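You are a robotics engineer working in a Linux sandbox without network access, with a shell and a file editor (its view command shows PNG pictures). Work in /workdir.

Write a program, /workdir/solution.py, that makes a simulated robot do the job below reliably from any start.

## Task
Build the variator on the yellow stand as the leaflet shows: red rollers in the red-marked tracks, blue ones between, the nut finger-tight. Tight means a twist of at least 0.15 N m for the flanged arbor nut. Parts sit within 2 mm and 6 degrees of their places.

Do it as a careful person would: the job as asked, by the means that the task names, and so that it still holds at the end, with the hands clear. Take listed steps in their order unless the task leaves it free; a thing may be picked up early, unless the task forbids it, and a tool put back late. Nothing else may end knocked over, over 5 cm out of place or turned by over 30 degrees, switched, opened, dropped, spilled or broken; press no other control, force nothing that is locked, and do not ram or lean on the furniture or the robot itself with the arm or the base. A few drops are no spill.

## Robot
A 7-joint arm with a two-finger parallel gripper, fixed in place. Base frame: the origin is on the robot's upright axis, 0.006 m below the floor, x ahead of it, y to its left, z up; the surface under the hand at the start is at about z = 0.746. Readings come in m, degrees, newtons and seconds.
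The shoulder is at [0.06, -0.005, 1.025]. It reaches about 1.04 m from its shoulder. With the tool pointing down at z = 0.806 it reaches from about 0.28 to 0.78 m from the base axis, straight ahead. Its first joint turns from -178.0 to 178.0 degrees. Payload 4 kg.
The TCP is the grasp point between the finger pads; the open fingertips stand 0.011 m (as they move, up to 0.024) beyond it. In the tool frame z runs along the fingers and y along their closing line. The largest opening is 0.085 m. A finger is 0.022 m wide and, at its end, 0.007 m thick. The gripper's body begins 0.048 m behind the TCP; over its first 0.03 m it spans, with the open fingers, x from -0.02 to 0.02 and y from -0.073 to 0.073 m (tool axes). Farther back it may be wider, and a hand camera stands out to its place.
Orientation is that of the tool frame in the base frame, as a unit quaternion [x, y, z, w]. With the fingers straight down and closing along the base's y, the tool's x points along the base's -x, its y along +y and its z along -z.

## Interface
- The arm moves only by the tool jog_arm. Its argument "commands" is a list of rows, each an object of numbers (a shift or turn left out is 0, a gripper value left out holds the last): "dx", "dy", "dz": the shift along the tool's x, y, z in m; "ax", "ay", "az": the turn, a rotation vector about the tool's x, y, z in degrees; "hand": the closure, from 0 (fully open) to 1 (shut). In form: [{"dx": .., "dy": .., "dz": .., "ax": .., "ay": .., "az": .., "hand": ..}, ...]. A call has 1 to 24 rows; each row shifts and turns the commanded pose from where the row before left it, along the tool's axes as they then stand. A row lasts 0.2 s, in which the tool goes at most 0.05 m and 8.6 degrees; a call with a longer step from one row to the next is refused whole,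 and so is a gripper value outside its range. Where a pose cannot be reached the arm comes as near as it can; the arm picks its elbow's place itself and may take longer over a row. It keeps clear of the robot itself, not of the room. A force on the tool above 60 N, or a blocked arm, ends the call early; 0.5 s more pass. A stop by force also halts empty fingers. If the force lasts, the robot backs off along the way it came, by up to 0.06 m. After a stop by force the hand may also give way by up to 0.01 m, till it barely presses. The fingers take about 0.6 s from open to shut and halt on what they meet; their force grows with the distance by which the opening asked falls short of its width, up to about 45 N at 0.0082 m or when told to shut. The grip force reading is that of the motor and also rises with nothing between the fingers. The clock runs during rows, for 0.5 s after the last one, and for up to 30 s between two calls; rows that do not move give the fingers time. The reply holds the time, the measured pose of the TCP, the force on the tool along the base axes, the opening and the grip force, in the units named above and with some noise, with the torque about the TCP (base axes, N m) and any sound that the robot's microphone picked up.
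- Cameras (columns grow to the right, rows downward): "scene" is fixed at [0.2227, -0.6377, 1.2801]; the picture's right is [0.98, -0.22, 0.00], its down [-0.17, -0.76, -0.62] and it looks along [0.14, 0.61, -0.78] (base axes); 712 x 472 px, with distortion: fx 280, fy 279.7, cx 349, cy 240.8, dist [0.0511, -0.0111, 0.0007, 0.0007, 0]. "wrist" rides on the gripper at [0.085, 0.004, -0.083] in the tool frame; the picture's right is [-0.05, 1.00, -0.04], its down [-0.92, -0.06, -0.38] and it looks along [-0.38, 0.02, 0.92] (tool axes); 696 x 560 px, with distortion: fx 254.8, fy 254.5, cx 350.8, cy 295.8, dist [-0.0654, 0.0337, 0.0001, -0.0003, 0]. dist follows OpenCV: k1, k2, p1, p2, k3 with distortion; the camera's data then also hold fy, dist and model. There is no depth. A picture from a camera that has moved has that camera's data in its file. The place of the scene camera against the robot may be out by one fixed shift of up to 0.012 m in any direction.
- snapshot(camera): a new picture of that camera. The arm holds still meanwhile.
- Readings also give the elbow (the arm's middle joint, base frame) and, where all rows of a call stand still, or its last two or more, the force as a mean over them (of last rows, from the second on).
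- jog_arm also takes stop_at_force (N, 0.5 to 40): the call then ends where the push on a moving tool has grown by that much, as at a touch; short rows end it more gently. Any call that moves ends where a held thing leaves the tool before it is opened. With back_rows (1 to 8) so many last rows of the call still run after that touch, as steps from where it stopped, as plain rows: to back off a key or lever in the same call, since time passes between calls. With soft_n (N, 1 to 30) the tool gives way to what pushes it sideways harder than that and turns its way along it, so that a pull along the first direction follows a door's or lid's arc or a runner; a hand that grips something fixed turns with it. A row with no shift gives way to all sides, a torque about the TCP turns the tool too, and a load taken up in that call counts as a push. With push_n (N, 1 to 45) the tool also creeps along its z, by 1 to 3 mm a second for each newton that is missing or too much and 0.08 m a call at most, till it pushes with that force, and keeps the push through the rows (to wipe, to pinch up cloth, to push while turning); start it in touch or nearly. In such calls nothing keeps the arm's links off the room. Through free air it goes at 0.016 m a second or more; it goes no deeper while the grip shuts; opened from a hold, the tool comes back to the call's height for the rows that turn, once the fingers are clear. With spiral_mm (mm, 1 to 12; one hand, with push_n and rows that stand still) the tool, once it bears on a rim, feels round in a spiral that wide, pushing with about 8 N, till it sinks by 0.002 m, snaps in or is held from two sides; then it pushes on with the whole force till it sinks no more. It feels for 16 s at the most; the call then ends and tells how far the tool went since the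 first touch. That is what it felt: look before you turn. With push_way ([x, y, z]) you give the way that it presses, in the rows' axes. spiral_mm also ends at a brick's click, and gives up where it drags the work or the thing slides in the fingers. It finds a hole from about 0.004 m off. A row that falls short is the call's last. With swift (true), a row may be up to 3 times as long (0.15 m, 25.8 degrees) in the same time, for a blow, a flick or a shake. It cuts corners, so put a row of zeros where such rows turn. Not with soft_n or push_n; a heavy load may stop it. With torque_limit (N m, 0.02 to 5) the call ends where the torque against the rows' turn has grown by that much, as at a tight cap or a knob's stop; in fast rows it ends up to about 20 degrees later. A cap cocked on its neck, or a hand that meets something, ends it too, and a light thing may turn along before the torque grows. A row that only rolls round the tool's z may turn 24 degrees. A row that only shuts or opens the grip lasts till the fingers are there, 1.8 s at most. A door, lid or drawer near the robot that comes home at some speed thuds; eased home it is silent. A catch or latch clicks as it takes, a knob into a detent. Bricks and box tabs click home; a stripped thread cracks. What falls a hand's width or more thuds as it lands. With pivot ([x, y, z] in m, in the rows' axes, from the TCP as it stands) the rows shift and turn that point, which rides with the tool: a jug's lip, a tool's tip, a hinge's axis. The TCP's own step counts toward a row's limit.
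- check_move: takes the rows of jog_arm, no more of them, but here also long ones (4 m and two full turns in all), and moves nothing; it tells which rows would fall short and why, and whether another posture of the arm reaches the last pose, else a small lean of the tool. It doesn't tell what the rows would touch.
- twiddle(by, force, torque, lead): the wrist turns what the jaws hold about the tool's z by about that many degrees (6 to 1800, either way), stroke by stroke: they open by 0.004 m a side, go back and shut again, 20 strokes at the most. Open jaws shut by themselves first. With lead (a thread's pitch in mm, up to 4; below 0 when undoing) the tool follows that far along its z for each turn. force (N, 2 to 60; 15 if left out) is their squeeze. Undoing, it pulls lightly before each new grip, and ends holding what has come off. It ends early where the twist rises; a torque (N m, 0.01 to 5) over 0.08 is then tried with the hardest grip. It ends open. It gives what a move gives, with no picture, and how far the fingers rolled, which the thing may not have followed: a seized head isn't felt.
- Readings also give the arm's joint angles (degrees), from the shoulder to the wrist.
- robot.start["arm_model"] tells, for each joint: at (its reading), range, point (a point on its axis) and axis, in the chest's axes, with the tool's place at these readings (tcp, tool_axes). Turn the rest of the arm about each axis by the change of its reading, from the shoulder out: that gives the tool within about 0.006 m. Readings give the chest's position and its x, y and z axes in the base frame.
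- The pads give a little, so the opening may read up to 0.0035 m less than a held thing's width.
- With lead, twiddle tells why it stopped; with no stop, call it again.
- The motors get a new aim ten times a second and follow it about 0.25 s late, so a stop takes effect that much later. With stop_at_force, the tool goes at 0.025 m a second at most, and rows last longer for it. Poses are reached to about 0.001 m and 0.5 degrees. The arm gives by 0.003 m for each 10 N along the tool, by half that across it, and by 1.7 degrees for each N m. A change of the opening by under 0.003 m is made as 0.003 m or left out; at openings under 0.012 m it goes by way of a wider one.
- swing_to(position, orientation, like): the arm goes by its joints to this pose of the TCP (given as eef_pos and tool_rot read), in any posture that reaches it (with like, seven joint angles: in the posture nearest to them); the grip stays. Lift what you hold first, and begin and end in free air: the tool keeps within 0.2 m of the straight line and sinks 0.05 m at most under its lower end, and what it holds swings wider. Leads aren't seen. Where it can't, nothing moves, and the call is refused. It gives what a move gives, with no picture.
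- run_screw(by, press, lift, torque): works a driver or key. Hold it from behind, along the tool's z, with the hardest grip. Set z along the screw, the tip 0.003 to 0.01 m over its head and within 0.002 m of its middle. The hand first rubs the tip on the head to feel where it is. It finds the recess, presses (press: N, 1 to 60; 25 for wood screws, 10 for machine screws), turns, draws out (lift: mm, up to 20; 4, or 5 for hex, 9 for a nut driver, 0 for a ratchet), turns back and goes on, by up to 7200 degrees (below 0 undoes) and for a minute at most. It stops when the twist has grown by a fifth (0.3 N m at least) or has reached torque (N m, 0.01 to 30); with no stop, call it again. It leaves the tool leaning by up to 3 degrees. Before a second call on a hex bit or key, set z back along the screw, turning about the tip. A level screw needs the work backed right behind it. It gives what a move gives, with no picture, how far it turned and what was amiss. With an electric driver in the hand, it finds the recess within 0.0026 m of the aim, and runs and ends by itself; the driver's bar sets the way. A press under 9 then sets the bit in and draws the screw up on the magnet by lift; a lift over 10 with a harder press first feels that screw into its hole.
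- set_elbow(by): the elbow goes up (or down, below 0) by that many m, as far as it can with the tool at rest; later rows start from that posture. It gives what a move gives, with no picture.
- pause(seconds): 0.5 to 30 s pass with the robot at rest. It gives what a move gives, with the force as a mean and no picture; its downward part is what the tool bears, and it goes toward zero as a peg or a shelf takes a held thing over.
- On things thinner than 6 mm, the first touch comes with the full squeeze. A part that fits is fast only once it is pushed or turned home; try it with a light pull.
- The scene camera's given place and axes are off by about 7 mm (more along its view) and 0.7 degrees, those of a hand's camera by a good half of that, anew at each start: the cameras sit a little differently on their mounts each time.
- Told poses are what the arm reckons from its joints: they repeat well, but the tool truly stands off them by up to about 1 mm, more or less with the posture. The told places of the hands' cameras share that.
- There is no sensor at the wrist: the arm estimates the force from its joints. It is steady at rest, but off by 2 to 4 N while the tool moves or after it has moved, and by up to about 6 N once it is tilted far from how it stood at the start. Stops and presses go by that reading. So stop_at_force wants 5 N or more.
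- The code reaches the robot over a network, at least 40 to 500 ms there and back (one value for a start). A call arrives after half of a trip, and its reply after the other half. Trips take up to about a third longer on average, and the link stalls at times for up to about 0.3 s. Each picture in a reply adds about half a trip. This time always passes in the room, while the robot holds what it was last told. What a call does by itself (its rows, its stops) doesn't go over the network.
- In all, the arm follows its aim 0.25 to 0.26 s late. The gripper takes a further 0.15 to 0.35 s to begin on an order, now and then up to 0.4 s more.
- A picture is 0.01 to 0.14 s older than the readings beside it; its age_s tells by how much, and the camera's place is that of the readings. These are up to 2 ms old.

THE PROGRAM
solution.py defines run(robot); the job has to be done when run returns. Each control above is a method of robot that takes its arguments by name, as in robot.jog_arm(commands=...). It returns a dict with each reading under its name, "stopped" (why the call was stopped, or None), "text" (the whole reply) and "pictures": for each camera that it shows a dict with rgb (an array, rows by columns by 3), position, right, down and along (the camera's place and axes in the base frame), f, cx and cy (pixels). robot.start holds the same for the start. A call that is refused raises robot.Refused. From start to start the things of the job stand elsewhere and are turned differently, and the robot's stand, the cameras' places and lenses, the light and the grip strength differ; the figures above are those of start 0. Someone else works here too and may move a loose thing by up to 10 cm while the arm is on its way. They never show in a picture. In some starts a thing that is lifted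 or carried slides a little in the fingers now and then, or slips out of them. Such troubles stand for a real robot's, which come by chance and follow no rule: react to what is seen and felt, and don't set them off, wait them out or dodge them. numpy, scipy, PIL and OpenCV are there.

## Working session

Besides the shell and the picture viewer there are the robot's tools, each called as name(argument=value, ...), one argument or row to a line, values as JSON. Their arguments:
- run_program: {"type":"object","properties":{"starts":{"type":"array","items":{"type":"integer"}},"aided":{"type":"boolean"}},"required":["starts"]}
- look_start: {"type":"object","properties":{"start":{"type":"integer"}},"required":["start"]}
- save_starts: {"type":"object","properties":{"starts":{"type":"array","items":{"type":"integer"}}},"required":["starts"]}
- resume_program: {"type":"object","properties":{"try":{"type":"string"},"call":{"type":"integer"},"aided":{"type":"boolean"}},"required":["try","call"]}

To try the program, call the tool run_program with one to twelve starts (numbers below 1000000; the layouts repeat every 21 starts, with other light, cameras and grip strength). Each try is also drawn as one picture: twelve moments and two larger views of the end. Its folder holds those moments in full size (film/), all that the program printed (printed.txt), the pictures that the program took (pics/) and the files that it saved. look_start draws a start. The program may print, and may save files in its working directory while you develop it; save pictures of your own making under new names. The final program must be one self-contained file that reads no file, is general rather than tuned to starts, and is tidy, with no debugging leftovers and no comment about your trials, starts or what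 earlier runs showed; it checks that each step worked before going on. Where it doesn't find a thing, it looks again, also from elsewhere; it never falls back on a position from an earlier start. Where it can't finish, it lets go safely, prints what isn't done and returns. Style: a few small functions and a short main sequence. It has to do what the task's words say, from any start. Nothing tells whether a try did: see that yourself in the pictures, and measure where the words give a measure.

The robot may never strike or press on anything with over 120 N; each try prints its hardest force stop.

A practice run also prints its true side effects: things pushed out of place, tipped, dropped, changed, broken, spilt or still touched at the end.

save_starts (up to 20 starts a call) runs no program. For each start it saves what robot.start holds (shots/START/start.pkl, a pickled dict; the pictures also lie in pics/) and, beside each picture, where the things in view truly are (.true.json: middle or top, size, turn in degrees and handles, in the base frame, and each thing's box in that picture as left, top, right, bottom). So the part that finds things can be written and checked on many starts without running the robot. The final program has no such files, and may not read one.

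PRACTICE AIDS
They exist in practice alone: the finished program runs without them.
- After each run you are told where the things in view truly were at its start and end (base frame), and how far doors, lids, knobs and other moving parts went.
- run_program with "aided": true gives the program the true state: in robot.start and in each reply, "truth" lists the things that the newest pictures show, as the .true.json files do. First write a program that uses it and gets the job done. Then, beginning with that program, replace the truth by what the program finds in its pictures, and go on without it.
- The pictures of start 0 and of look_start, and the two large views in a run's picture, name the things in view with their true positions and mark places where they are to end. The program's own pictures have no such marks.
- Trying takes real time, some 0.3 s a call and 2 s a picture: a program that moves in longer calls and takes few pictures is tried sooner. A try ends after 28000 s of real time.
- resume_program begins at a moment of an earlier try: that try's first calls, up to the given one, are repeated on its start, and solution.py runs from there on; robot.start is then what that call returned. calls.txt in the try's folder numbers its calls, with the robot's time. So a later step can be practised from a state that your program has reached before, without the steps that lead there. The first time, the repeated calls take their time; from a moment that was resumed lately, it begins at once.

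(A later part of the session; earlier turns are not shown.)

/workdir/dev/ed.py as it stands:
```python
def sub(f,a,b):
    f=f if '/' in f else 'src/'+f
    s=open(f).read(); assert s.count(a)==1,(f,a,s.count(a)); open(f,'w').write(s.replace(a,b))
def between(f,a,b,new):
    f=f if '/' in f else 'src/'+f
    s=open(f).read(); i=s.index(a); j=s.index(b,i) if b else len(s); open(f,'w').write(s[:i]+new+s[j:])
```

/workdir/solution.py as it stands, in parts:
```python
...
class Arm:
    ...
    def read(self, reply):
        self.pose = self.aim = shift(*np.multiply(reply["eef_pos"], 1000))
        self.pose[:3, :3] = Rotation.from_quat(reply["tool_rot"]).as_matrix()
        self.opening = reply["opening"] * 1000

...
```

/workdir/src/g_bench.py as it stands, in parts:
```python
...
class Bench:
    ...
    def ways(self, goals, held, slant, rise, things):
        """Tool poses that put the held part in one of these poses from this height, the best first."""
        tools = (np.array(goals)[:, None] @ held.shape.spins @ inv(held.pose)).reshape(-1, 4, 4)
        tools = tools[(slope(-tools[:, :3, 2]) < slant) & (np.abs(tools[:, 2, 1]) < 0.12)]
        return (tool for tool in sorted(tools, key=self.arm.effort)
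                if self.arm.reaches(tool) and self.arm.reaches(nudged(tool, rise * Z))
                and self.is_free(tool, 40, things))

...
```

```bash
cd /workdir && cat src/c_vision.py src/e_eye.py src/f_parts.py
```

```text
# ---------------------------------------------------------------- pictures

def camera_pose(picture):
    pose = shift(*np.multiply(picture["position"], 1000))
    axes = np.array([picture["right"], picture["down"], picture["along"]]).T
    pose[:3, :3] = Rotation.from_matrix(axes).as_matrix()
    return pose


def sample(image, pixels):
    """The image's values at these pixels, zero outside it."""
    flat = np.asarray(pixels, np.float32).reshape(-1, 2)
    rows = np.resize(flat, (len(flat) // 256 + 1, 256, 2))
    values = cv2.remap(image, rows, None, cv2.INTER_LINEAR).reshape(-1, *image.shape[2:])
    return np.float32(values[:len(flat)]).reshape(np.shape(pixels)[:-1] + image.shape[2:])


class View:
    """A picture with its camera's pose, its edges, the known things that block it and its white balance."""

    def __init__(self, picture, pose, blockers=(), gains=1):
        self.picture, self.pose, self.blockers, self.gains = picture, pose, list(blockers), gains
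        self.focal = np.array([picture["f"], picture.get("fy", picture["f"])])
        self.centre = np.array([picture["cx"], picture["cy"]])
        self.distortion = picture.get("dist", np.zeros(5))
        self.rgb = np.ascontiguousarray(picture["rgb"], np.uint8)
        soft = cv2.GaussianBlur(16 * np.sqrt(self.rgb.astype(np.float32) + 4), (0, 0), 0.7)
        dx, dy = cv2.Scharr(soft, -1, 1, 0), cv2.Scharr(soft, -1, 0, 1)
        xx, yy, xy = (dx * dx).sum(2), (dy * dy).sum(2), (dx * dy).sum(2)
        self.dx, self.dy = dx.astype(np.int16), dy.astype(np.int16)
        self.grain = float(3 * np.sqrt(np.quantile(xx + yy, 0.3)) + 64)
        self.slant = np.dstack([xx - yy, 2 * xy]) / (xx + yy + self.grain ** 2)[..., None]

    def pixels(self, points):
        local = (points - self.pose[:3, 3]) @ self.pose[:3, :3]
        flat = local[..., :2] / np.maximum(local[..., 2:], 1)
        k1, k2, p1, p2, k3 = self.distortion
        r2 = np.minimum((flat ** 2).sum(-1, keepdims=True), 4)
        bent = flat * (1 + r2 * (k1 + r2 * (k2 + r2 * k3)) + 2 * flat @ [[p2], [p1]])
        return (bent + r2 * [p2, p1]) * self.focal + self.centre

    def distance(self, point):
        return length(point - self.pose[:3, 3])

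    def colours(self, points, offsets=0):
        return self.gains * sample(self.rgb, self.pixels(points) + offsets)

    def shows(self, points, owner=None):
        """Whether each point is in the picture, and behind no blocker other than its owner."""
        pixels, eye = self.pixels(points), self.pose[:3, 3]
        shown = ((pixels > 3) & (pixels < np.array(self.rgb.shape[1::-1]) - 4)).all(-1)
        shown &= unit(points - eye) @ self.pose[:3, 2] > 0.55
        for thing in self.blockers:
            if thing.shape is not owner:
                back = inv(thing.pose)
                shown[shown] = ~thing.shape.hides(carry(back, points[shown]), carry(back, eye))
        return shown

    def visible_edges(self, thing):
        """The numbers of the thing's edge points that this view should show."""
        shape, eye = thing.shape, carry(inv(thing.pose), self.pose[:3, 3])
        left, right = shape.facing(eye)
        edges = np.flatnonzero(np.where(shape.sharp, left | right, left != right))
        edges = edges[self.shows(carry(thing.pose, shape.points[edges]), shape)]
        just_outside = shape.points + (shape.left + shape.right) * shape.cell / 4
        return edges[~shape.hides(just_outside[edges], eye)]

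    def telling_edges(self, thing):
        return thing.shape.telling(self.visible_edges(thing), thing.pose, self.pose[:3, 3])

    def trace(self, thing, edges):
        """The pixels of these edge points, and the edges' normals in the picture."""
        points = thing.shape.points[edges]
        ends = np.array([points, points + thing.shape.directions[edges] / 10])
        pixels, ahead = self.pixels(carry(thing.pose, ends))
        return pixels, unit(ahead - pixels)[:, ::-1] * [1, -1]

    def support(self, pixels, normals):
        """How many of these edge points the picture bears out; edges that all run one way count little."""
        slants = np.c_[normals ** 2 @ [1, -1], 2 * normals.prod(1)]
        votes = (sample(self.slant, pixels) * slants).sum(-1)
        return votes.sum(-1) - 1.4 * length(votes @ (slants - slants.sum(0) / max(len(slants), 1)))

    def snap_to_edges(self, pixels, normals, reach):
        """The nearby edge along each normal, and how clear it is."""
        steps = np.arange(-2 * reach - 1, 2 * reach + 1.1, 0.5)
        line = pixels[:, None] + steps[:, None] * normals[:, None]
        nx, ny = normals.T[..., None, None]
        change = length(sample(self.dx, line) * nx + sample(self.dy, line) * ny)
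        before, here, after = change[:, :-4], change[:, 2:-2], change[:, 4:]
        peaks = (here >= change[:, 1:-3]) & (here > change[:, 3:-1])
        merit = peaks * np.sqrt(here) * np.exp(-0.5 * (steps[2:-2] / reach) ** 2)
        best = np.arange(len(pixels)), merit.argmax(1)
        bend = np.maximum(2 * here - before - after, 1e-3)[best]
        offset = steps[2:-2][best[1]] + np.clip((after - before)[best] / bend / 2, -0.5, 0.5)
        clarity = peaks[best] * here[best] ** 2 / (here[best] ** 2 + self.grain ** 2)
        return pixels + offset[:, None] * normals, clarity


def fit(scene, spread, reaches=(3, 2, 1.5, 1, 1)):
    """The numbers for which scene(numbers), a list of (view, thing), lies on the pictures' edges.

    spread tells how far from zero each number may be expected to lie.
    """
    numbers, spread = np.zeros(len(spread)), np.asarray(spread, float)
    for reach in reaches:
        matches = []
        for view, thing in scene(numbers * spread):
            edges = view.visible_edges(thing)
            pixels, normals = view.trace(thing, edges)
            matches.append((edges, normals, *view.snap_to_edges(pixels, normals, reach)))

        def misses(trial):
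            return np.concatenate([
                ((view.pixels(carry(thing.pose, thing.shape.points[edges])) - found) * normals).sum(1)
                for (view, thing), (edges, normals, found, _) in zip(scene(trial * spread), matches)])

        clarity = np.concatenate([match[3] for match in matches])
        miss, prior = misses(numbers), np.eye(len(numbers))
        slopes = np.array([(misses(numbers + 0.01 * row) - miss) / 0.01 for row in prior])
        step = np.zeros_like(numbers)
        for _ in range(5):
            weighted = slopes * clarity / (1 + ((miss + step @ slopes) / (0.5 * reach)) ** 2)
            step = -np.linalg.solve(weighted @ slopes.T + prior, weighted @ miss + numbers)
        numbers = numbers + step
    return numbers * spread


def nearest(views, point):
    """The few views that show the point best."""
    showing = [view for view in views if view.shows(point[None])[0]]
    return sorted(showing or views, key=lambda view: view.distance(point))[:4]


def likeness(thing, views):
    """How well the pictures show the thing's edges and colour where they belong; about 1 is usual."""
    def tally(view):
        tallies = [(view.support(*view.trace(thing, edges)), len(edges)) for edges in view.telling_edges(thing)]
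        return max(tallies, key=lambda pair: pair[0] / (pair[1] + 5))

    shape, body = thing.shape, carry(thing.pose, thing.shape.body)
    support, count = np.sum([tally(view) for view in views], 0)
    colours = np.concatenate([view.colours(body[view.shows(body, shape)]) for view in views])
    distance = min(view.distance(body[0]) for view in views)
    return support / (count + 10) / shape.clarity * shape.resembles(colours.sum(0) / max(len(colours), 1), distance)


def refined(thing, views, spread=(3, 3, 3, 5, 5, 10), axes=np.eye(4)):
    """The thing fitted to the pictures; spread is its freedom along and about these axes."""
    def moved(numbers):
        by, about = numbers.reshape(2, 3) @ axes[:3, :3].T
        return Thing(thing.shape, nudged(thing.pose, by, about))

    result = moved(fit(lambda numbers: [(view, moved(numbers)) for view in views], spread))
    return result._replace(score=likeness(result, views))


def search(shape, views, spots, attitudes):
    """A quick likeness of the shape for each attitude at each of these spots, which lie close together."""
    centre = spots.mean(0)
    things = [Thing(shape, shift(*centre) @ attitude) for attitude in attitudes]
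    views = [(v, (v.pixels(spots) - v.pixels(centre))[:, None]) for v in nearest(views, centre)]
    body = carry(things[0].pose, shape.body[:12])
    colours = np.median([view.colours(body, offsets).mean(1) for view, offsets in views], 0)
    suits = shape.resembles(colours, views[0][0].distance(centre))
    votes, counts = np.zeros((len(things), len(spots))), np.full((len(things), 1), 30)
    likely = suits > 0.5
    for row, thing in enumerate(things if likely.any() else ()):
        for view, offsets in views:
            edges = view.telling_edges(thing)[0]
            pixels, normals = view.trace(thing, edges[::len(edges) // 70 + 1])
            votes[row, likely] += view.support(pixels + offsets[likely], normals)
            counts[row] += len(pixels)
    return votes / counts * suits


def candidates(shape, views, spots, attitudes, count=1):
    """The likeliest poses of the shape among these spots and attitudes, the best first."""
    spots = spots.reshape(-1, 3)
    scores, rows = np.zeros(len(spots)), np.zeros(len(spots), int)
    patches = (spots[:, :2] - spots[:, :2].min(0)) // 60 @ [1, 1000]
    for patch in np.unique(patches):
        here = np.flatnonzero(patches == patch)
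        table = search(shape, views, spots[here], attitudes)
        scores[here], rows[here] = table.max(0), table.argmax(0)
    for _ in range(count):
        top = scores.argmax()
        yield Thing(shape, shift(*spots[top]) @ attitudes[rows[top]], scores[top])
        scores[length(spots[:, :2] - spots[top, :2]) < shape.radius] = -1



# ---------------------------------------------------------------- the wrist camera

FINGER_STRIPS = [Prism(box(10.9, 11, y, y + 5.2), -26.3, 7.5) for y in (43.9, -49.1)]
TABLE_HEIGHTS = np.arange(722, 772, 8)


class Eye:
    """The wrist camera. told is its place on the tool as given, mount as calibrated."""

    def __init__(self, arm):
        self.arm, self.gains = arm, 1
        self.told = self.mount = inv(arm.pose) @ camera_pose(self.picture())

    def picture(self, camera="wrist"):
        return self.arm.robot.snapshot(camera=camera)["pictures"][camera]

    def look(self, blockers=()):
        """A new view, which also holds the tool's pose at that moment."""
        picture = self.picture()
        tool = camera_pose(picture) @ inv(self.told)
        blockers = [Thing(hand(round(self.arm.opening)), tool), *blockers]
        view = View(picture, tool @ self.mount, blockers, self.gains)
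        view.tool = tool
        return view

    def look_at(self, target, distance, yaw=0, tilt=0):
        """A view of the target; yaw and tilt count from the way out from the robot."""
        out = self.arm.outward(target)
        for angle in range(tilt, 70, 3):
            pose = turn(angle * np.cross(out, Z)) @ downward(heading(out) + yaw)
            pose[:3, 3] = target - carry(pose, self.mount[:3, 3] + distance * unit(Z - 0.25 * X))
            if self.arm.posture(pose):
                break
        self.arm.travel(self.arm.drawn_in(pose))
        return self.look()

    def tour(self, centre):
        """Views of the table on both sides of this place."""
        out, stops = self.arm.outward(centre), [(130, 60), (370, 40), (360, -140), (130, -130)]
        return [self.look_at(centre + left * np.cross(Z, out) + ahead * out, 320, tilt=12)
                for left, ahead in stops + [(-left, ahead) for left, ahead in stops[::-1]]]

    def calibrate(self, stand, views, reaches, fingers=0):
        """Fit the camera's mount, with the stand's pose and size, to views from all round.

        The open fingers, which every picture shows, count as much as so many views.
        """
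        mount = self.mount
        mean = View(dict(views[0].picture, rgb=sum(v.rgb / len(views) for v in views)), mount)
        strips = [(mean, Thing(Shape(FINGER_STRIPS), np.eye(4)))] * fingers

        def scene(numbers):
            mean.pose = self.mount = nudged(mount, numbers[:3], numbers[3:6])
            for view in views:
                view.pose = view.tool @ self.mount
            pose = nudged(stand.pose, numbers[6:9], numbers[9] * Z)
            pose[:3, :3] *= 1 + numbers[10]
            return [(view, Thing(stand.shape, pose)) for view in views] + strips

        spread = [5, 5, 5, 0.5, 0.5, 0.5, 5, 5, 8, 3, 0.04]
        pose = scene(fit(scene, spread, reaches))[0][1].pose
        shape = Shape(STAND, stand.shape.size * pose[2, 2])
        pose[:3, :3] /= pose[2, 2]
        return Thing(shape, pose, likeness(Thing(shape, pose), views))

    def balance_white(self, views):
        """Take out the colour cast, by the grey flanks of the open fingers."""
        flanks = lattice([10], [-47, 47], range(-24, 6, 2)).reshape(-1, 3)
        self.gains = 110 / np.mean([view.colours(carry(view.tool, flanks)) for view in views], (0, 1))
        for view in views:
            view.gains = self.gains


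def yellow_patch(views):
    """The middle of the most stand-like yellow patch at the table's height."""
    grid = around((0, 0), 900, 4, [TABLE_HEIGHTS.mean() + 11])[:, :, 0]
    scores = []
    for view in views:
        rgb = view.colours(grid)
        yellow = (np.minimum(rgb[..., 0], 1.4 * rgb[..., 1]) - rgb[..., 2]) / (rgb.max(2) + 40)
        scores.append(cv2.blur(yellow, (31, 31)) - 0.7 * cv2.blur(yellow, (61, 61)))
    return grid.reshape(-1, 3)[np.max(scores, 0).argmax()]


def survey(eye):
    """The stand, and views of the table round it; calibrates the camera on the way."""
    arm, scene = eye.arm, eye.picture("scene")
    clues = [View(scene, camera_pose(scene)), eye.look()]
    for distance in (270, 300, 330):
        views = [eye.look_at(yellow_patch(clues), distance + 70)]
        centre = yellow_patch(views)
        views += [eye.look_at(centre, distance, yaw) for yaw in (-120, 120, 0)]
        out = arm.outward(centre)
        attitudes = [turn((heading(out) - angle) * Z) for angle in range(0, 180, 3)]
        stand, = candidates(Shape(STAND, 0.96), views[:1], around(centre, 20, 2, TABLE_HEIGHTS), attitudes)
        stand.pose[2, 3] = TABLE_HEIGHTS.mean()
        stand = eye.calibrate(stand, views, (14, 12, 10, 8, 6, 5, 4, 3, 2))
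        if stand.score > 0.75:
            views += eye.tour(centre)
            stand = eye.calibrate(stand, views, (6, 5, 4, 3, 2, 1.5))
            stand = eye.calibrate(stand, views, (3, 2, 1.5, 1, 1), fingers=10)
            eye.balance_white(views)
            return stand, views
        eye.mount = eye.told
        clues = [eye.look_at(carry(turn(angle * Z), [550, 0, centre[2]]), 450) for angle in (30, -15, -60)]
    raise Trouble("the yellow stand is not to be seen")


# ---------------------------------------------------------------- the parts

# The fingers close to this width along the axis, on the point at this height. Their tips reach
# past it by depth, and no corner of them may sink further under it than room.
Hold = namedtuple("Hold", "width axis height depth room")

# A part looks the same when spun by its period. rests are the turns that lay it on a face, the
# usual one first. It ends at the height seat over the table. The hand takes it to proud above
# that, leaning by slant at the most.
Kind = namedtuple("Kind", "name count prisms colour clarity period rests seat holds proud slant",
                  defaults=[0, 33])
ROUND, UPRIGHT, LEANING, LYING, OVERTURNED = 5, 0 * Y, 35 * Y, 90 * Y, 180 * Y
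THREAD, PITCH = 7.7, 1.25

KINDS = [
    Kind("finned face", 1, FINNED, (180, 181, 181), 0.77, ROUND, [UPRIGHT, LEANING], 23.3,
         [Hold(30.4, Y, 26, 4, 4.7)]),
    Kind("shim", 1, SHIM, (190, 172, 105), 0.8, ROUND, [UPRIGHT, LEANING], 52.3,
         [Hold(32, Y, 0.6, 4.6, 6.5)], proud=5),
    Kind("boss", 1, BOSS, (140, 135, 126), 0.56, ROUND, [UPRIGHT, LYING], 53.5,
         [Hold(24, Y, 28, 8, 10), Hold(39, Z, 19.5, 6, 10)]),
    Kind("movable face", 1, MOVABLE, (126, 123, 118), 0.63, 120, [UPRIGHT, LEANING], 53.5,
         [Hold(34.6, Y, 31, 7, 9)]),
    *(Kind(name, 3, ROLLER, colour, 0.58, ROUND, [LYING, UPRIGHT], 71.3,
           [Hold(14, Z, 7, 1.5, 7), Hold(17.6, Y, 7, 3, 5.5)], proud=5, slant=8)
      for name, colour in (("red roller", (172, 63, 53)), ("blue roller", (66, 96, 166)))),
    Kind("ramp plate", 1, RAMP, (88, 91, 97), 0.6, 120, [UPRIGHT, LEANING], 82.5,
         [Hold(42, Y, 8.5, 4, 4.7)]),
    Kind("slide guide", 3, GUIDE, (182, 178, 159), 0.68, 360,
         [UPRIGHT, LYING, -LYING, 90 * X, -90 * X, OVERTURNED], 80.9,
         [Hold(16, Y, 10, 3.3, 5), Hold(11.4, X, 10, 3.3, 5), Hold(14, Z, 7, 3, 5)]),
    Kind("collar", 1, COLLAR, (80, 79, 81), 0.62, ROUND, [UPRIGHT, LEANING, LYING], 95.3,
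         [Hold(26, Y, 8, 4, 6), Hold(12, Z, 6, 4, 10)]),
    Kind("washer", 1, WASHER, (190, 189, 189), 0.83, ROUND, [UPRIGHT, LEANING], 107.3,
         [Hold(28, Y, 1, 4.5, 7)], proud=2),
    Kind("nut", 1, NUT, (158, 134, 71), 0.54, 60, [UPRIGHT, LEANING, 102 * X, OVERTURNED], 109.3 + THREAD,
         [Hold(19, Y, 8, 4, 5.3), Hold(24.4, X, 1, 3, 10)], slant=20),
]


def tone(rgb):
    """A colour's redness and blueness, and the logarithm of its brightness."""
    bright = np.max(rgb, -1, keepdims=True) + 15
    return np.concatenate([np.dot(rgb, [[1, 0], [-1, -1], [0, 1]]) / bright, np.log(bright)], -1)


class Part(Shape):
    """A kind of part, in the size that it has here."""

    def __init__(self, kind, size):
        super().__init__(kind.prisms, size, kind.clarity)
        self.kind = kind
        self.spins = np.array([turn(angle * Z) for angle in range(0, 360, kind.period)])

    def resembles(self, rgb, distance):
        """From close by, where metal may glare or mirror the hand, colour counts less."""
        usual = tone(self.kind.colour)
        slack = [0.1 + 0.2 * length(usual[:2])] * 2 + [0.5]
        return np.clip(2 - np.abs((tone(rgb) - usual) / slack).max(-1), 0.7 * (distance < 200), 1)

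    def telling(self, edges, pose, eye):
        """Of a guide, the lit upper face stands out from wood or, if its sides are lit too, its silhouette."""
        if self.kind.prisms is not GUIDE:
            return [edges]
        up, eye = pose[2, :3], carry(inv(pose), eye)
        up = unit(up * (np.abs(up) == np.abs(up).max()))
        upper = (np.maximum(self.left @ up, self.right @ up) > 0.6) & ((self.points - self.height / 2 * Z) @ up > 0)
        rim = edges[np.not_equal(*self.facing(eye))[edges]]
        silhouette = rim[~self.hides(self.points[rim], 2 * self.points[rim] - eye)]
        return [edges[upper[edges]], silhouette] if up @ unit(eye) > 0.55 else [silhouette]

    def resting(self, rest, yaws):
        """Its poses on a level surface, with its middle over the origin."""
        pose = turn(rest) @ shift(z=-self.height / 2)
        pose[2, 3] -= carry(pose, self.points)[:, 2].min()
        return [turn(yaw * Z) @ pose for yaw in yaws]

    def aspects(self, rest, step):
        """Those of its resting poses that look clearly different."""
        span = 360 if self.kind.period == 360 or length(rest) % 180 else step
        return self.resting(rest, range(0, span, step))


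# ---------------------------------------------------------------- finding things

FAINT, CREDIBLE, CERTAIN = 0.36, 0.5, 0.66
LEVEL, LOOSE = (3, 3, 3, 0.1, 0.1, 10), (3, 3, 3, 15, 15, 10)


def middle(thing):
    return carry(thing.pose, thing.shape.height / 2 * Z)


def outline(thing):
    return carry(thing.pose, thing.shape.points)


def is_large(shape):
    return shape.radius > 40


def best(things):
    return max(things, key=lambda thing: thing.score)


def best_spin(thing, views, angles, *freedom):
    """The thing refined from the likeliest of these spins about its axis."""
    options = [Thing(thing.shape, thing.pose @ turn(angle * Z)) for angle in angles]
    options.sort(key=lambda option: -likeness(option, views))
    return best(refined(option, views, *freedom) for option in options[:3])


def leaning(thing, views):
    """The thing fitted to the pictures, free to lean."""
    return refined(refined(thing, views, LOOSE), views, LOOSE)


def pinpoint(thing, views, rests):
    """The pose of a part that lies about there, in one of these rests."""
    part, options = thing.shape, []
    views = nearest(views, middle(thing))
    spots = around(middle(thing), 6, 1, outline(thing)[:, 2].min() + np.arange(-9, 10, 3))
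    guesses = [next(candidates(part, views, spots, part.aspects(rest, 15))) for rest in rests]
    for guess, rest in zip([*guesses, thing], [*rests, LEANING]):
        found = refined(guess, views, LEVEL)
        free = leaning(found, views)
        found, spread = (free, LOOSE) if free.score > found.score + 0.08 else (found, LEVEL)
        if part.kind.period in (60, 120):
            found = best_spin(found, views, range(0, part.kind.period, 5), spread)
        options.append(found._replace(score=found.score * (0.9 if rest is LEANING else 1)))
    return best(options)


def find_leaflet(views, foot, out):
    """The pose of the leaflet's lower edge, which is looked for behind the stand's foot."""
    edge, span = Shape([Prism(box(-210, 210, 0, 3), 0, 2)]), np.arange(-150, 150)[:, None]
    attitudes = [turn((heading(out) - 90 + angle) * Z) for angle in np.arange(-30, 30, 0.5)]
    line, = candidates(edge, views, foot + (230 + span) * out, attitudes)
    line, = candidates(edge, views, carry(line.pose, 1.5 * span * X), [turn(heading(line.pose[:, 0]) * Z)])
    return line.pose
```

```bash
cd /workdir && python3 dev/sum.py 035 | cut -c1-200 | head -70; cat dev/mk.py; cat dev/log.py
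```

```text
== 035_start86
   k 0.997 stand 585
   ramp plate: [327] face [0.2 0.2 0.3] [ 0. 0. -2.7] 0.87 err 0.4 spin -5.2
   nut: [503] RUN_DOWN
   [522] END cpu 209 mem 321 spin -5.5 | The variator is built and its nut is tight.
== 035_start101
   k 0.985 stand 509
   finned face: [50] insert [30.4, 8.7, -1.3]
   nut: [511] RUN_DOWN
   [530] END cpu 197 mem 328 spin -0.3 | The variator is built and its nut is tight.
== 035_start102
   k 0.932 stand 665
   movable face: [134] insert [35.5, 3.0, -0.2]
   blue roller: [262] grasp blue roller 1.02 [ 389.4 -553.7 16.6] r644 t90 truth[ 2.1 0.1 -1.4] t0 | tilt 0 yaw 24 w 13.1 0s
   slide guide: [402] grasp slide guide 0.81 [ 438.9 -523.7 16.7] r646 t0 truth[ 0.1 -0.3 0.6] t0 | tilt -0 yaw -83 w 14.9 0s
   collar: [430] TROUBLE it is not where it was seen
   [430] SEEK
   [438] look_for collar 2s 1.12 [ 346. -591. 15.] t0
   nut: [518] RUN_DOWN
   [537] END cpu 207 mem 320 spin -2.4 | The variator is built and its nut is tight.
== 035_start103
   k 0.996 stand 526
   boss: [100] hold [-0.7 0.2 0. ] [ 0.2 -0.6 -0. ] 1.04 truth[ 0.6 -0.6 -2.3] t0
   red roller: [175] grasp red roller 1.28 [ 347. -508.1 15.7] r584 t90 truth[ 1.2 -0.6 -3.3] t0 | tilt 0 yaw -7 w 13.9 0s
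   slide guide: [399] grasp slide guide 1.10 [ 319.8 -470.4 16.2] r537 t0 truth[-0. -1.2 -0.8] t0 | tilt -25 yaw 3 w 15.9 0s
   collar: [436] register [-0.3 1.1 -0.2]
   [436] hold [-0.6 0.2 1.7] [3.4 6.6 4.8] 0.95 truth[ 0.8 -0.3 -2.4] t2
   [437] TEXT jog_arm ['out of reach, approached as far as the arm can: row 1 (row 1: joint 6 at its end (1 is at the shoulder); short by 0.003 m and 4.0 degrees)']
   [438] TEXT jog_arm ['out of reach, approached as far as the arm can: row 10 (row 10: joint 6 at its end (1 is at the shoulder); short by 0.004 m and 1.0 degrees)']
   [439] TEXT jog_arm ['out of reach, approached as far as the arm can: row 3 (row 3: joint 6 at its end (1 is at the shoulder); short by 0.006 m and 0.0 degrees)']
   [440] insert [20.7, 1.6]
   [442] TEXT jog_arm ['out of reach, approached as far as the arm can: row 1 (row 1: joint 6 at its end (1 is at the shoulder); short by 0.007 m and 0.0 degrees)']
   nut: [502] RUN_DOWN
   [521] END cpu 239 mem 320 spin -0.2 | The variator is built and its nut is tight.
== 035_start121
   k 0.944 stand 624
   [27] Traceback (most recent call last):
    File "solution.py", line 1501, in _
    try: old(Spy(robot))
    ~~~^^^^^^^^^^^^
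    File "solution.py", line 1355, in run
    fitter.secure()
    ~~~~~~~~~~~~~^^
    File "solution.py", line 1288, in secure
    self.pick(self.approach([thing]))
    ~~~~~~~~~~~~~^^^^^^^^^
    File "solution.py", line 1176, in approach
    grasp = bench.choose_grasp(things)
    File "solution.py", line 1415, in new
    def new(*a,**k): return f(old,*a,**k)
    ~^^^^^^^^^^^^
    File "solution.py", line 1440, in _
    t=_time.time(); g=old(self,*a); thing=g.thing; out=self.arm.outward(middle(thing))
    ~~~^^^^^^^^^
    File "solution.py", line 1088, in choose_grasp
    for _, grasp in self.plans(things, like):
    ~~~~~~~~~~^^^^^^^^^^^^^^
    File "solution.py", line 1084, in plans
    if can_take(number) and self.serves(options[number], aims[aim], spots):
    ~~~~~~~~~~~^^^^^^^^^^^^^^^^^^^^^^^^^^^^^^^^^^^
    File "solution.py", line 1067, in serves
    return grasp.usual and self.way_to_seat(grasp.held) is not None
    ~~~~~~~~~~~~~~~~^^^^^^^^^^^^
    File "solution.py", line 1039, in way_to_seat
    return next(self.ways(self.seats(part, True), held, part.kind.slant, self.headroom(part), []), None)
    ~~~~~~~~~~^^^^^^^^^^^^
    File "solution.py", line 993, in seats
    face = self.built[self.face]
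    ~~~~~~~~~~^^^^^^^^^^^
   TypeError: list indices must be integers or slices, not NoneType
import sys,glob
# mk.py [state.pkl] : development build (logging; resumes from a state).  mk.py final : the clean program
s=''.join(open(f).read() for f in sorted(glob.glob('/workdir/src/*.py')))
if sys.argv[1:]!=['final']:
    s+=open('/workdir/dev/log.py').read()
    R=None
    if len(sys.argv)>1 and sys.argv[1]!='-':
        import pickle,os
        R=pickle.load(open(sys.argv[1],'rb'))
        if 'gains' not in R:
            G={}; exec(open('/workdir/dev/lib.py').read(),G); R['gains']=G['dataset'](os.path.dirname(sys.argv[1]))[1][0].gains
        R=pickle.dumps(R)
    s+='RESUME=%r\n'%R
    for f in sys.argv[2:]: s+=open(f).read()
compile(s,'solution.py','exec')
open('/workdir/solution.py','w').write(s)

# ---- development logging
import pickle as _pk, traceback as _tb, time as _time
np.set_printoptions(precision=2,suppress=True,linewidth=200)
_LOG=open('log.txt','w')
_N=[0,None]
import threading as _th, os as _os
def _dog():
    t0=_time.monotonic(); e=_th.Event()
    while True:
        e.wait(1+_os.getpid()%7/7)
        if free<300 or _time.monotonic()-t0>4200: log('WATCHDOG',free); _os._exit(3)
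_th.Thread(target=_dog,daemon=True).start()
cv2.setNumThreads(1)
MAXTRIES=3
def lean(axis): return unit(np.cross(Z, axis)+1e-8*X) * np.degrees(np.arccos(np.clip(axis[2], -1, 1)))
class _Quit(BaseException): pass
def log(*a): print(f'[{_N[0]}]',*a,file=_LOG,flush=True)
def fmt(T,ref=None):
    if ref is not None: T=np.linalg.inv(ref)@T
    ax=T[:3,2]*np.sign(T[2,2]+1e-9)
    return f"{T[:3,3].round(1)} lean{lean(ax)[:2].round(1)} yaw{heading(T[:3,0]):.1f}"
def dif(a,b,frame=np.eye(4)): return ' '.join(str((x@frame[:3,:3]).round(1)) for x in difference(a,b))
_NAMES=dict(finned='finned',shim='brass',boss='long',movable='movable',red='red',blue='blue',ramp='notched',slide='slide',collar='short',washer='arbor w',nut='flanged')
def vs_truth(thing,frame=np.eye(4)):
    T=[t for t in _N[1].seen if t['name'].startswith(_NAMES[thing.shape.kind.name.split()[0]])]
    if not T: return ''
    t=min(T,key=lambda t:length(np.array(t['centre'])*1000-middle(thing)))
    return f"truth{((np.array(t['centre'])*1000-middle(thing))@frame[:3,:3]).round(1)} t{t['tilt']}"
class Spy:
    def __init__(s,r): s.r=r; s.start=r.start; s.Refused=r.Refused; s.seen=[]; s.spun=[]; s.tries=0; _N[1]=s
    def __getattr__(s,name):
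        def call(**k):
            try: rep=getattr(s.r,name)(**k)
            except s.Refused as e: log('REFUSED',name,e); raise
            _N[0]+=1; s.last=rep
            if name!='snapshot':
                o={a:b for a,b in k.items() if a not in('commands','position','orientation','like')}
                known=('time','eef_pos','tool_rot','contact_force','moment','opening','finger_force','joint','elbow','chest','mean force')
                extra=[l for l in rep['text'].split('\n') if not l.startswith(known)]
                log('   ',name,len(k.get('commands',[])),o or '',(np.array(rep['eef_pos'])*1000).round(1),'F',rep['contact_force'],'M',rep['moment'],'w',round(rep['opening']*1000,1),rep['finger_force'],'q347',[rep['joint angles'][i] for i in (2,3,6)],'t',rep['time'],'STOP' if rep['stopped'] else '')
                extra=[e for e in extra if 'by as much as was asked' not in e]
                if extra: log('TEXT',name,extra)
            else: s.seen=rep.get('truth') or []
            return rep
        return call
def _wrap(owner,name):
    def deco(f):
        old=owner[name] if isinstance(owner,dict) else getattr(owner,name)
        def new(*a,**k): return f(old,*a,**k)
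        owner.__setitem__(name,new) if isinstance(owner,dict) else setattr(owner,name,new)
    return deco
def _plain(things): return [(t.shape.kind.name if hasattr(t.shape,'kind') else None,t.pose) for t in things]
@_wrap(Eye,'look')
def _(old,self,blockers=()):
    v=old(self,blockers); v.n=_N[0]
    p=dict(v.picture,tool=v.tool,mount=self.mount,told=self.told,opening=self.arm.opening,armpose=self.arm.pose,truth=self.arm.robot.seen,blockers=_plain(blockers))
    p['rgb']=cv2.imencode('.png',p['rgb'])[1]
    _pk.dump(p,open(f'v{_N[0]:03d}.pkl','wb'))
    return v
@_wrap(globals(),'survey')
def _(old,eye):
    s,views=old(eye); log('cal',np.r_[difference(eye.mount,eye.told)],fmt(s.pose),'gains',eye.gains,'k',round(s.shape.size,3),round(s.score,2))
    _pk.dump((eye.told,eye.mount,s.pose,s.shape.size,{},[v.n for v in views]),open('cal.pkl','wb')); return s,views
@_wrap(Bench,'look_for')
def _(old,self,part,*a,**k):
    n=len(self.loose); t=_time.process_time(); r=old(self,part,*a,**k); log('look_for',part.kind.name,f'{_time.process_time()-t:.0f}s',_sight(self,n),'MISSING' if self.missing(part) else ''); return r
def _sight(self,n): return ' '.join(f'{t.score:.2f} {(middle(t)-self.foot*Z).round()} t{length(lean(t.pose[:3,2])):.0f}' for t in self.loose[n:])
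@_wrap(Bench,'note')
def _(old,self,S,least):
    n=len(self.loose); old(self,S,least)
    if least<CERTAIN and len(self.loose)>n: log('WEAK',_sight(self,n))
@_wrap(Bench,'choose_grasp')
def _(old,self,*a):
    t=_time.time(); g=old(self,*a); thing=g.thing; out=self.arm.outward(middle(thing))
    log(' grasp',thing.shape.kind.name,f'{thing.score:.2f}',(middle(thing)-self.foot*Z).round(1),f'r{length((middle(thing)-self.arm.shoulder)[:2]):.0f} t{length(lean(thing.pose[:3,2])):.0f}',vs_truth(thing,g.tool) if length(self.arm.pose[:3,3]-g.tool[:3,3])<40 else '',f'| tilt {np.degrees(np.arcsin(g.tool[2,0])):.0f} yaw {wrapped(heading(g.tool[:,0])-heading(out)):.0f} w {g.width:.1f}',f'{_time.time()-t:.0f}s'); return g
@_wrap(Bench,'register')
def _(old,self,views):
    b=list(self.built); old(self,views); log(' register',difference(self.built[0].pose,b[0].pose)[0].round(1))
@_wrap(Bench,'follow_spin')
def _(old,self,views):
    b=list(self.built); old(self,views); f=self.face; y=heading(self.built[f].pose[:,0])
    log(' face',dif(self.built[f].pose,b[f].pose),f'{self.built[f].score:.2f}',*[f"err {wrapped(t['yaw']-y,120):.1f}" for t in _N[1].seen if t['name'].startswith('movable')],f'spin {wrapped(y-heading(b[0].pose[:,0]),120):.1f}')
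@_wrap(Fitter,'check_hold')
def _(old,self,view):
    h=self.held; r=old(self,view); t=Thing(h.shape,view.tool@self.held.pose); log(' hold',(middle(self.held)-middle(h)).round(1),difference(self.held.pose,h.pose)[1].round(1),f'{likeness(t,[view]):.2f}',vs_truth(t,view.tool)); return r
@_wrap(Fitter,'insert')
def _(old,self,tool):
    n=_N[0]; feel=self.arm.feel; L=[]
    def f(*a,**k): r=feel(*a,**k); L.append(round(float(r)-2,1)); return r
    self.arm.feel=f
    try: r=old(self,tool)
    finally: del self.arm.feel; log(' insert',L)
    return r
@_wrap(globals(),'best_spin')
def _(old,*a,**k):
    r=old(*a,**k); _N[1].spun.append(r); return r
@_wrap(globals(),'leaning')
def _(old,*a):
    r=_N[1].free=old(*a); return r
@_wrap(Bench,'confirm')
def _(old,self,part,seats,*a):
    S=[Thing(part,p) for p in seats]; _N[1].spun=[]; r=old(self,part,seats,*a); L=_N[1].spun; t=L[-1]; seat=S[len(L)-1]
    log(' confirm' if r else ' NOT CONFIRMED',(middle(t)-middle(seat)).round(1),' '.join(f'{t.score:.2f}' for t in L),vs_truth(t),'' if sits_in(_N[1].free,seat.pose) else f'FREE {_N[1].free.score:.2f} {fmt(_N[1].free.pose,seat.pose)}'); return r
for _n in ('lay_down','seek','run_down'):
    @_wrap(Fitter,_n)
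    def _(old,self,*a):
        log(' '+old.__name__.upper()); return old(self,*a)
@_wrap(Fitter,'attempt')
def _(old,self,part):
    b=self.bench
    if b.__dict__.get('held'): self.held=Thing(part,b.held[0][1]); self.origin=(b.held[1][0],Thing(part,b.held[1][1])); self.arm.load=self.arm.opening; b.held=None
    log('ATTEMPT',part.kind.name); _N[1].tries+=1
    if _N[1].tries>MAXTRIES+2*part.kind.count: raise _Quit()
    _pk.dump(dict(n=_N[0],told=self.eye.told,mount=self.eye.mount,gains=self.eye.gains,foot=b.foot,size=b.size,leaflet=b.leaflet,built=_plain(b.built),loose=_plain(b.loose),bumps=b.bumps,blanks=b.blanks,held=(_plain([self.held])[0],(self.origin[0],self.origin[1].pose)) if self.arm.load else None,face=b.face,red_track=b.red_track),open(f'state{_N[0]:03d}.pkl','wb'))
    try: return old(self,part)
    except Trouble as e: log(' TROUBLE',e); raise
@_wrap(Bench,'__init__')
def _(old,self,eye):
    if not RESUME: return old(self,eye)
    d=_pk.loads(RESUME); _N[0]+=d['n']; eye.told,eye.mount,eye.gains=d['told'],d['mount'],d['gains']; self.blanks=[]; self.__dict__.update(d)
    self.arm,self.wrist=eye.arm,Shape(WRIST); self.parts=[Part(k,self.size) for k in KINDS]
    sh={p.kind.name:p for p in self.parts}; sh[None]=Shape(STAND,self.size)
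    self.built,self.loose=([Thing(sh[n],p,1) for n,p in L] for L in (self.built,self.loose)); self.views=[eye.look()]
@_wrap(Fitter,'install')
def _(old,self,part):
    if sum(t.shape is part for t in self.bench.built)<part.kind.count:
        _N[1].tries=0
        try: old(self,part)
        except _Quit:
            log('SKIPPED',part.kind.name); print('SKIPPED',part.kind.name)
            if part.radius>40 or part.kind.name in ('boss','collar'): raise
            self.withdraw()
@_wrap(globals(),'run')
def _(old,robot):
    try: old(Spy(robot))
    except _Quit: log('QUIT')
    except Exception: log(_tb.format_exc()); raise
    log('END',f'cpu {_time.process_time():.0f}','mem',__import__('resource').getrusage(0).ru_maxrss//1024)
```

```bash
cd /workdir && cat > tmp/e.py <<'EOF'
exec(open('dev/ed.py').read())
sub('src/g_bench.py','''        face = self.built[self.face]
        pose = face.pose @ shift''','''        if self.face is None:
            return []
        face = self.built[self.face]
        pose = face.pose @ shift''')
sub('src/g_bench.py','(np.array(goals)[:, None] @ held.shape.spins','(np.reshape(goals, (-1, 1, 4, 4)) @ held.shape.spins')
EOF
python3 tmp/e.py && python3 dev/mk.py && grep -n "face is None" -A2 solution.py | head; free -m
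```

```text
993:        if self.face is None:
994-            return []
995-        face = self.built[self.face]
               total        used        free      shared  buff/cache   available
Mem:            3984         381        3247          13         594        3603
Swap:              0           0           0
```

run_program(
  starts=[142,110,113,115,116],
  aided=true,
)

```text
start 142: the program ran to its end; ended at 1079 s after 538 calls; force stops 0; side effects: none; picture: runs/036_start142/film.png
truly, at the start (base frame, m): finned drive face middle [0.789, -0.233, 0.762], turned 62.0 degrees; brass shim middle [0.277, -0.416, 0.759], turned -120.0 degrees; long sliding boss middle [0.553, -0.105, 0.768], turned -38.0 degrees; movable drive face middle [0.609, -0.229, 0.768], turned 104.0 degrees; red weight roller middle [0.31, -0.54, 0.758], turned -113.0 degrees; blue weight roller middle [0.385, -0.584, 0.758], turned 144.0 degrees; red weight roller middle [0.269, -0.485, 0.758], turned 72.0 degrees; blue weight roller middle [0.302, -0.503, 0.758], turned -98.0 degrees; red weight roller middle [0.335, -0.578, 0.758], turned 42.0 degrees; blue weight roller middle [0.206, -0.45, 0.758], turned 169.0 degrees; notched ramp plate middle [0.688, -0.069, 0.765], turned 54.0 degrees; slide guide middle [0.325, -0.392, 0.748], turned 31.0 degrees; slide guide middle [0.403, -0.501, 0.757], turned 133.0 degrees; slide guide middle [0.379, -0.462, 0.757], turned -31.0 degrees; short spacer collar middle [0.237, -0.466, 0.756], turned 7.0 degrees; arbor washer middle [0.197, -0.518, 0.759], turned -145.0 degrees
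truly, at the end (base frame, m): finned drive face middle [0.535, -0.405, 0.777], turned 46.0 degrees; movable drive face middle [0.535, -0.404, 0.81], turned 107.0 degrees; notched ramp plate middle [0.535, -0.405, 0.825], turned -13.0 degrees; slide guide middle [0.506, -0.436, 0.824], turned -134.0 degrees; slide guide middle [0.523, -0.364, 0.824], turned 107.0 degrees; slide guide middle [0.577, -0.414, 0.824], turned -13.0 degrees; short spacer collar middle [0.535, -0.405, 0.837], turned 36.0 degrees; arbor washer middle [0.535, -0.405, 0.843], turned -114.0 degrees; flanged arbor nut middle [0.535, -0.405, 0.85], turned 123.0 degrees; variator arbor middle [0.535, -0.405, 0.799], turned -132.0 degrees; roller board middle [0.298, -0.523, 0.752], turned -128.0 degrees; variator leaflet middle [0.672, -0.536, 0.874], turned -136.0 degrees; pulley board middle [0.651, -0.149, 0.755], turned -163.0 degrees
The variator is built and its nut is tight.

start 110: the program ran to its end; ended at 1187 s after 612 calls; force stops 0; side effects: none; picture: runs/036_start110/film.png
truly, at the start (base frame, m): finned drive face middle [0.803, -0.171, 0.767], turned 164.0 degrees; long sliding boss middle [0.55, -0.248, 0.774], turned -174.0 degrees; movable drive face middle [0.645, -0.283, 0.774], turned -53.0 degrees; notched ramp plate middle [0.613, -0.111, 0.771], turned 31.0 degrees; short spacer collar middle [0.266, -0.604, 0.762], turned -2.0 degrees; pulley board middle [0.632, -0.196, 0.761], turned -126.0 degrees; variator arbor middle [0.477, -0.388, 0.804], turned -157.0 degrees
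truly, at the end (base frame, m): finned drive face middle [0.477, -0.388, 0.782], turned 134.0 degrees; movable drive face middle [0.477, -0.388, 0.815], turned -46.0 degrees; notched ramp plate middle [0.477, -0.388, 0.829], turned 73.0 degrees; slide guide middle [0.506, -0.419, 0.829], turned -46.0 degrees; slide guide middle [0.436, -0.398, 0.829], turned -166.0 degrees; slide guide middle [0.489, -0.348, 0.829], turned 73.0 degrees; short spacer collar middle [0.477, -0.388, 0.841], turned 28.0 degrees; arbor washer middle [0.478, -0.388, 0.847], turned 94.0 degrees; flanged arbor nut middle [0.477, -0.388, 0.854], turned -18.0 degrees; variator arbor middle [0.477, -0.388, 0.804], turned -157.0 degrees; pulley board middle [0.632, -0.196, 0.761], turned -126.0 degrees; roller board middle [0.305, -0.597, 0.758], turned -122.0 degrees; variator leaflet middle [0.641, -0.623, 0.88], turned -139.0 degrees
The variator is built and its nut is tight.

start 113: the program ran to its end; ended at 1060 s after 523 calls; force stops 0; side effects: none; picture: runs/036_start113/film.png
truly, at the start (base frame, m): finned drive face middle [0.621, -0.275, 0.763], turned 57.0 degrees; brass shim middle [0.128, -0.491, 0.759], turned 46.0 degrees; long sliding boss middle [0.32, -0.25, 0.768], turned 40.0 degrees; movable drive face middle [0.446, -0.36, 0.768], turned 40.0 degrees; red weight roller middle [0.146, -0.641, 0.758], turned 43.0 degrees; blue weight roller middle [0.208, -0.63, 0.758], turned 11.0 degrees; red weight roller middle [0.24, -0.603, 0.758], turned -45.0 degrees; blue weight roller middle [0.087, -0.507, 0.758], turned -68.0 degrees; red weight roller middle [0.178, -0.51, 0.758], turned 40.0 degrees; blue weight roller middle [0.145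, -0.693, 0.758], turned -50.0 degrees; notched ramp plate middle [0.479, -0.177, 0.765], turned -170.0 degrees; slide guide middle [0.148, -0.608, 0.756], turned 119.0 degrees; slide guide middle [0.222, -0.575, 0.756], turned -141.0 degrees; slide guide middle [0.172, -0.556, 0.756], turned 104.0 degrees; short spacer collar middle [0.056, -0.673, 0.755], turned 28.0 degrees; arbor washer middle [0.024, -0.578, 0.759], turned -153.0 degrees
truly, at the end (base frame, m): finned drive face middle [0.335, -0.497, 0.777], turned 21.0 degrees; movable drive face middle [0.336, -0.497, 0.812], turned -14.0 degrees; notched ramp plate middle [0.336, -0.497, 0.827], turned -135.0 degrees; slide guide middle [0.305, -0.529, 0.826], turned -134.0 degrees; slide guide middle [0.379, -0.508, 0.826], turned -14.0 degrees; slide guide middle [0.324, -0.455, 0.826], turned 106.0 degrees; short spacer collar middle [0.336, -0.497, 0.839], turned 52.0 degrees; arbor washer middle [0.335, -0.497, 0.846], turned -121.0 degrees; flanged arbor nut middle [0.336, -0.497, 0.853], turned -143.0 degrees; variator arbor middle [0.336, -0.497, 0.8], turned -131.0 degrees; pulley board middle [0.465, -0.268, 0.755], turned -147.0 degrees; roller board middle [0.126, -0.606, 0.751], turned -140.0 degrees; variator leaflet middle [0.472, -0.71, 0.873], turned -150.0 degrees
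The variator is built and its nut is tight.

start 115: the program ran to its end; ended at 1032 s after 519 calls; force stops 0; side effects: none; picture: runs/036_start115/film.png
truly, at the start (base frame, m): finned drive face middle [0.709, -0.23, 0.758], turned -68.0 degrees; brass shim middle [0.232, -0.565, 0.753], turned -111.0 degrees; long sliding boss middle [0.542, -0.24, 0.763], turned 136.0 degrees; movable drive face middle [0.621, -0.331, 0.763], turned -79.0 degrees; red weight roller middle [0.397, -0.619, 0.752], turned -18.0 degrees; blue weight roller middle [0.354, -0.681, 0.753], turned -9.0 degrees; red weight roller middle [0.296, -0.587, 0.753], turned 162.0 degrees; blue weight roller middle [0.329, -0.565, 0.753], turned 42.0 degrees; red weight roller middle [0.316, -0.612, 0.753], turned -154.0 degrees; blue weight roller middle [0.311, -0.697, 0.753], turned -18.0 degrees; notched ramp plate middle [0.603, -0.146, 0.76], turned 100.0 degrees; slide guide middle [0.354, -0.644, 0.751], turned -23.0 degrees; slide guide middle [0.378, -0.592, 0.751], turned -73.0 degrees; slide guide middle [0.351, -0.711, 0.751], turned 174.0 degrees; short spacer collar middle [0.272, -0.614, 0.75], turned 148.0 degrees; arbor washer middle [0.188, -0.693, 0.754], turned -85.0 degrees
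truly, at the end (base frame, m): finned drive face middle [0.428, -0.452, 0.772], turned -100.0 degrees; movable drive face middle [0.427, -0.452, 0.807], turned -156.0 degrees; notched ramp plate middle [0.427, -0.452, 0.822], turned 84.0 degrees; slide guide middle [0.386, -0.47, 0.821], turned -156.0 degrees; slide guide middle [0.462, -0.479, 0.821], turned -37.0 degrees; slide guide middle [0.432, -0.408, 0.821], turned 84.0 degrees; short spacer collar middle [0.428, -0.453, 0.834], turned 164.0 degrees; arbor washer middle [0.428, -0.452, 0.841], turned -58.0 degrees; flanged arbor nut middle [0.427, -0.452, 0.848], turned -14.0 degrees; variator arbor middle [0.427, -0.452, 0.794], turned -153.0 degrees; pulley board middle [0.614, -0.236, 0.749], turned -131.0 degrees; roller board middle [0.289, -0.664, 0.746], turned -109.0 degrees; variator leaflet middle [0.678, -0.679, 0.868], turned -126.0 degrees
The variator is built and its nut is tight.

start 116: the program ran to its end; ended at 1267 s after 605 calls; force stops 0; side effects: none; picture: runs/036_start116/film.png
truly, at the start (base frame, m): finned drive face middle [0.777, -0.102, 0.759], turned 57.0 degrees; brass shim middle [0.32, -0.427, 0.754], turned -139.0 degrees; long sliding boss middle [0.527, -0.161, 0.764], turned 24.0 degrees; movable drive face middle [0.624, -0.224, 0.764], turned 55.0 degrees; red weight roller middle [0.363, -0.584, 0.753], turned 54.0 degrees; blue weight roller middle [0.306, -0.54, 0.753], turned 68.0 degrees; red weight roller middle [0.402, -0.473, 0.753], turned 75.0 degrees; blue weight roller middle [0.422, -0.573, 0.753], turned 39.0 degrees; red weight roller middle [0.43, -0.528, 0.753], turned 93.0 degrees; blue weight roller middle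 [0.39, -0.612, 0.753], turned 139.0 degrees; notched ramp plate middle [0.613, -0.039, 0.761], turned 169.0 degrees; slide guide middle [0.363, -0.467, 0.751], turned 71.0 degrees; slide guide middle [0.355, -0.686, 0.751], turned 143.0 degrees; slide guide middle [0.369, -0.519, 0.751], turned 64.0 degrees; short spacer collar middle [0.279, -0.503, 0.75], turned 146.0 degrees; arbor washer middle [0.234, -0.531, 0.754], turned 49.0 degrees
truly, at the end (base frame, m): finned drive face middle [0.544, -0.387, 0.772], turned 27.0 degrees; movable drive face middle [0.545, -0.387, 0.807], turned -3.0 degrees; notched ramp plate middle [0.545, -0.388, 0.822], turned 117.0 degrees; slide guide middle [0.525, -0.348, 0.821], turned 117.0 degrees; slide guide middle [0.59, -0.39, 0.821], turned -3.0 degrees; slide guide middle [0.521, -0.424, 0.821], turned -123.0 degrees; short spacer collar middle [0.545, -0.387, 0.834], turned 172.0 degrees; arbor washer middle [0.545, -0.388, 0.841], turned 78.0 degrees; flanged arbor nut middle [0.545, -0.387, 0.849], turned -151.0 degrees; variator arbor middle [0.545, -0.387, 0.795], turned -119.0 degrees; roller board middle [0.338, -0.54, 0.746], turned -130.0 degrees; pulley board middle [0.621, -0.13, 0.75], turned -133.0 degrees; variator leaflet middle [0.765, -0.498, 0.868], turned -121.0 degrees
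The variator is built and its nut is tight.
```

```bash
cd /workdir; cp -r src tmp/src_036; python3 dev/sum.py 036 | cut -c1-190 | head -120
```

```text
== 036_start110
   k 0.922 stand 570
   finned face: [34] grasp finned face 0.94 [ 803.2 -170.3 20.6] r763 t7 truth[-0.3 0.7 0.9] t7 | tilt 13 yaw 2 w 28.0 0s
   boss: [96] TEXT jog_arm ['stopped in row 5: the held thing left the tool']
   [96] SEEK
   [104] look_for boss 3s 1.18 [ 552. -235. 26.] t0
   blue roller: [260] face [-0.4 -0.3 0. ] [ 0. -0. -5.] 0.87 err -0.0 spin -3.9
   [307] grasp blue roller 1.05 [ 382.8 -672.3 17.4] r746 t92 truth[-0.4 -0.4 0.7] t0 | tilt 15 yaw -5 w 12.9 0s
   [316] face [-0.1 -0.3 0.3] [-0. 0. -3.6] 0.80 err -0.3 spin -8.6
   slide guide: [391] grasp slide guide 1.08 [ 322.7 -745.3 6.7] r790 t0 truth[-0.5 0.5 -0.2] t0 | tilt 15 yaw 3 w 10.5 0s
   [395] TROUBLE it cannot be built in as it is held
   [395] LAY_DOWN
   [397] TEXT swing_to ['heard: thud', 'stopped: the held thing left the tool']
   [397] SEEK
   [404] look_for slide guide 36s 0.73 [ 407. -630. 14.] t90
   [447] grasp slide guide 0.84 [ 407.1 -629.4 14.3] r719 t90 truth[-0.3 0.6 0.6] t90 | tilt 0 yaw 77 w 12.9 0s
   [451] TROUBLE it cannot be built in as it is held
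   [451] LAY_DOWN
   [458] grasp slide guide 0.00 [ 362.8 -356.6 9.3] r468 t90 truth[ 145. -224.6 -72.5] t90 | tilt -25 yaw -85 w 14.8 0s
   [466] grasp slide guide 0.82 [ 362.5 -356.1 6.1] r467 t90 truth[0.5 0.5 0.3] t90 | tilt -25 yaw -85 w 14.8 0s
   [470] TROUBLE it cannot be built in as it is held
   [470] LAY_DOWN
   [477] grasp slide guide 0.00 [ 362.8 -356.6 10.5] r468 t0 truth[0.1 1. 4.8] t90 | tilt 0 yaw -85 w 14.8 0s
   [502] insert [6.5, 5.5, 7.0, -1.8]
   nut: [593] RUN_DOWN
   [612] END cpu 404 mem 320 spin -8.9 | The variator is built and its nut is tight.
== 036_start113
   k 0.981 stand 568
   collar: [436] hold [0.7 0. 1.2] [-0.3 13.9 -2. ] 0.65 truth[ 2.3 -0. -2.1] t1
   [442] insert [11.1, 11.4, 2.5]
   nut: [494] hold [-0.4 -0.2 1. ] [-1. 14.9 -5.1] 0.31
   [504] RUN_DOWN
   [523] END cpu 210 mem 328 spin -1.9 | The variator is built and its nut is tight.
== 036_start115
   k 0.981 stand 583
   slide guide: [399] grasp slide guide 1.08 [ 351. -710.4 15.6] r768 t0 truth[ 0.5 0.6 -0.9] t0 | tilt 25 yaw 63 w 15.7 0s
   nut: [490] hold [-0.9 -0. -0.3] [-0.4 -3.6 0.6] 0.57
   [500] RUN_DOWN
   [519] END cpu 202 mem 328 spin -3.1 | The variator is built and its nut is tight.
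== 036_start116
   k 0.976 stand 621
   red roller: [152] TEXT jog_arm ['heard: thud', 'stopped in row 5: the held thing left the tool']
   [152] SEEK
   [159] look_for red roller 6s MISSING
   [166] look_for red roller 4s 0.70 [ 622. -490. 10.] t90
   [229] grasp red roller 1.22 [ 623.7 -491.3 7.8] r748 t0 truth[0.5 0.6 0. ] t90 | tilt -25 yaw -106 w 17.2 5s
   [237] grasp red roller 1.23 [ 623.2 -491.7 8.2] r747 t0 truth[0.1 0.6 0.8] t90 | tilt -25 yaw -107 w 17.2 2s
   [241] TROUBLE it cannot be built in as it is held
   [241] LAY_DOWN
   [242] REFUSED swing_to it found no way there; nothing moved
   [249] grasp red roller 0.00 [ 430.6 -356.9 12.6] r514 t90 truth[ 18.1 -91.4 -56.9] t9 | tilt 0 yaw -46 w 13.7 0s
   blue roller: [338] TROUBLE it is not where it was seen
   [338] SEEK
   [346] look_for blue roller 4s 0.83 [ 401. -552. 17.] t90
   ramp plate: [390] register [1.1 0.1 0.3]
   nut: [551] TEXT jog_arm ['stopped in row 3: the held thing left the tool']
   [551] SEEK
   [559] look_for nut 6s 1.04 [ 311. -595. 16.] t0
   [577] insert [2.3]
   [585] RUN_DOWN
   [604] END cpu 244 mem 328 spin -4.2 | The variator is built and its nut is tight.
== 036_start142
   k 0.941 stand 624
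   [38] LAY_DOWN
   blue roller: [306] grasp blue roller 1.28 [ 417.6 -404.3 6.6] r540 t92 truth[ 1.6 0.5 -2.7] t0 | tilt 0 yaw -86 w 13.2 0s
   nut: [511] insert [2.3]
   [519] RUN_DOWN
   [538] END cpu 196 mem 321 spin -1.9 | The variator is built and its nut is tight.
```

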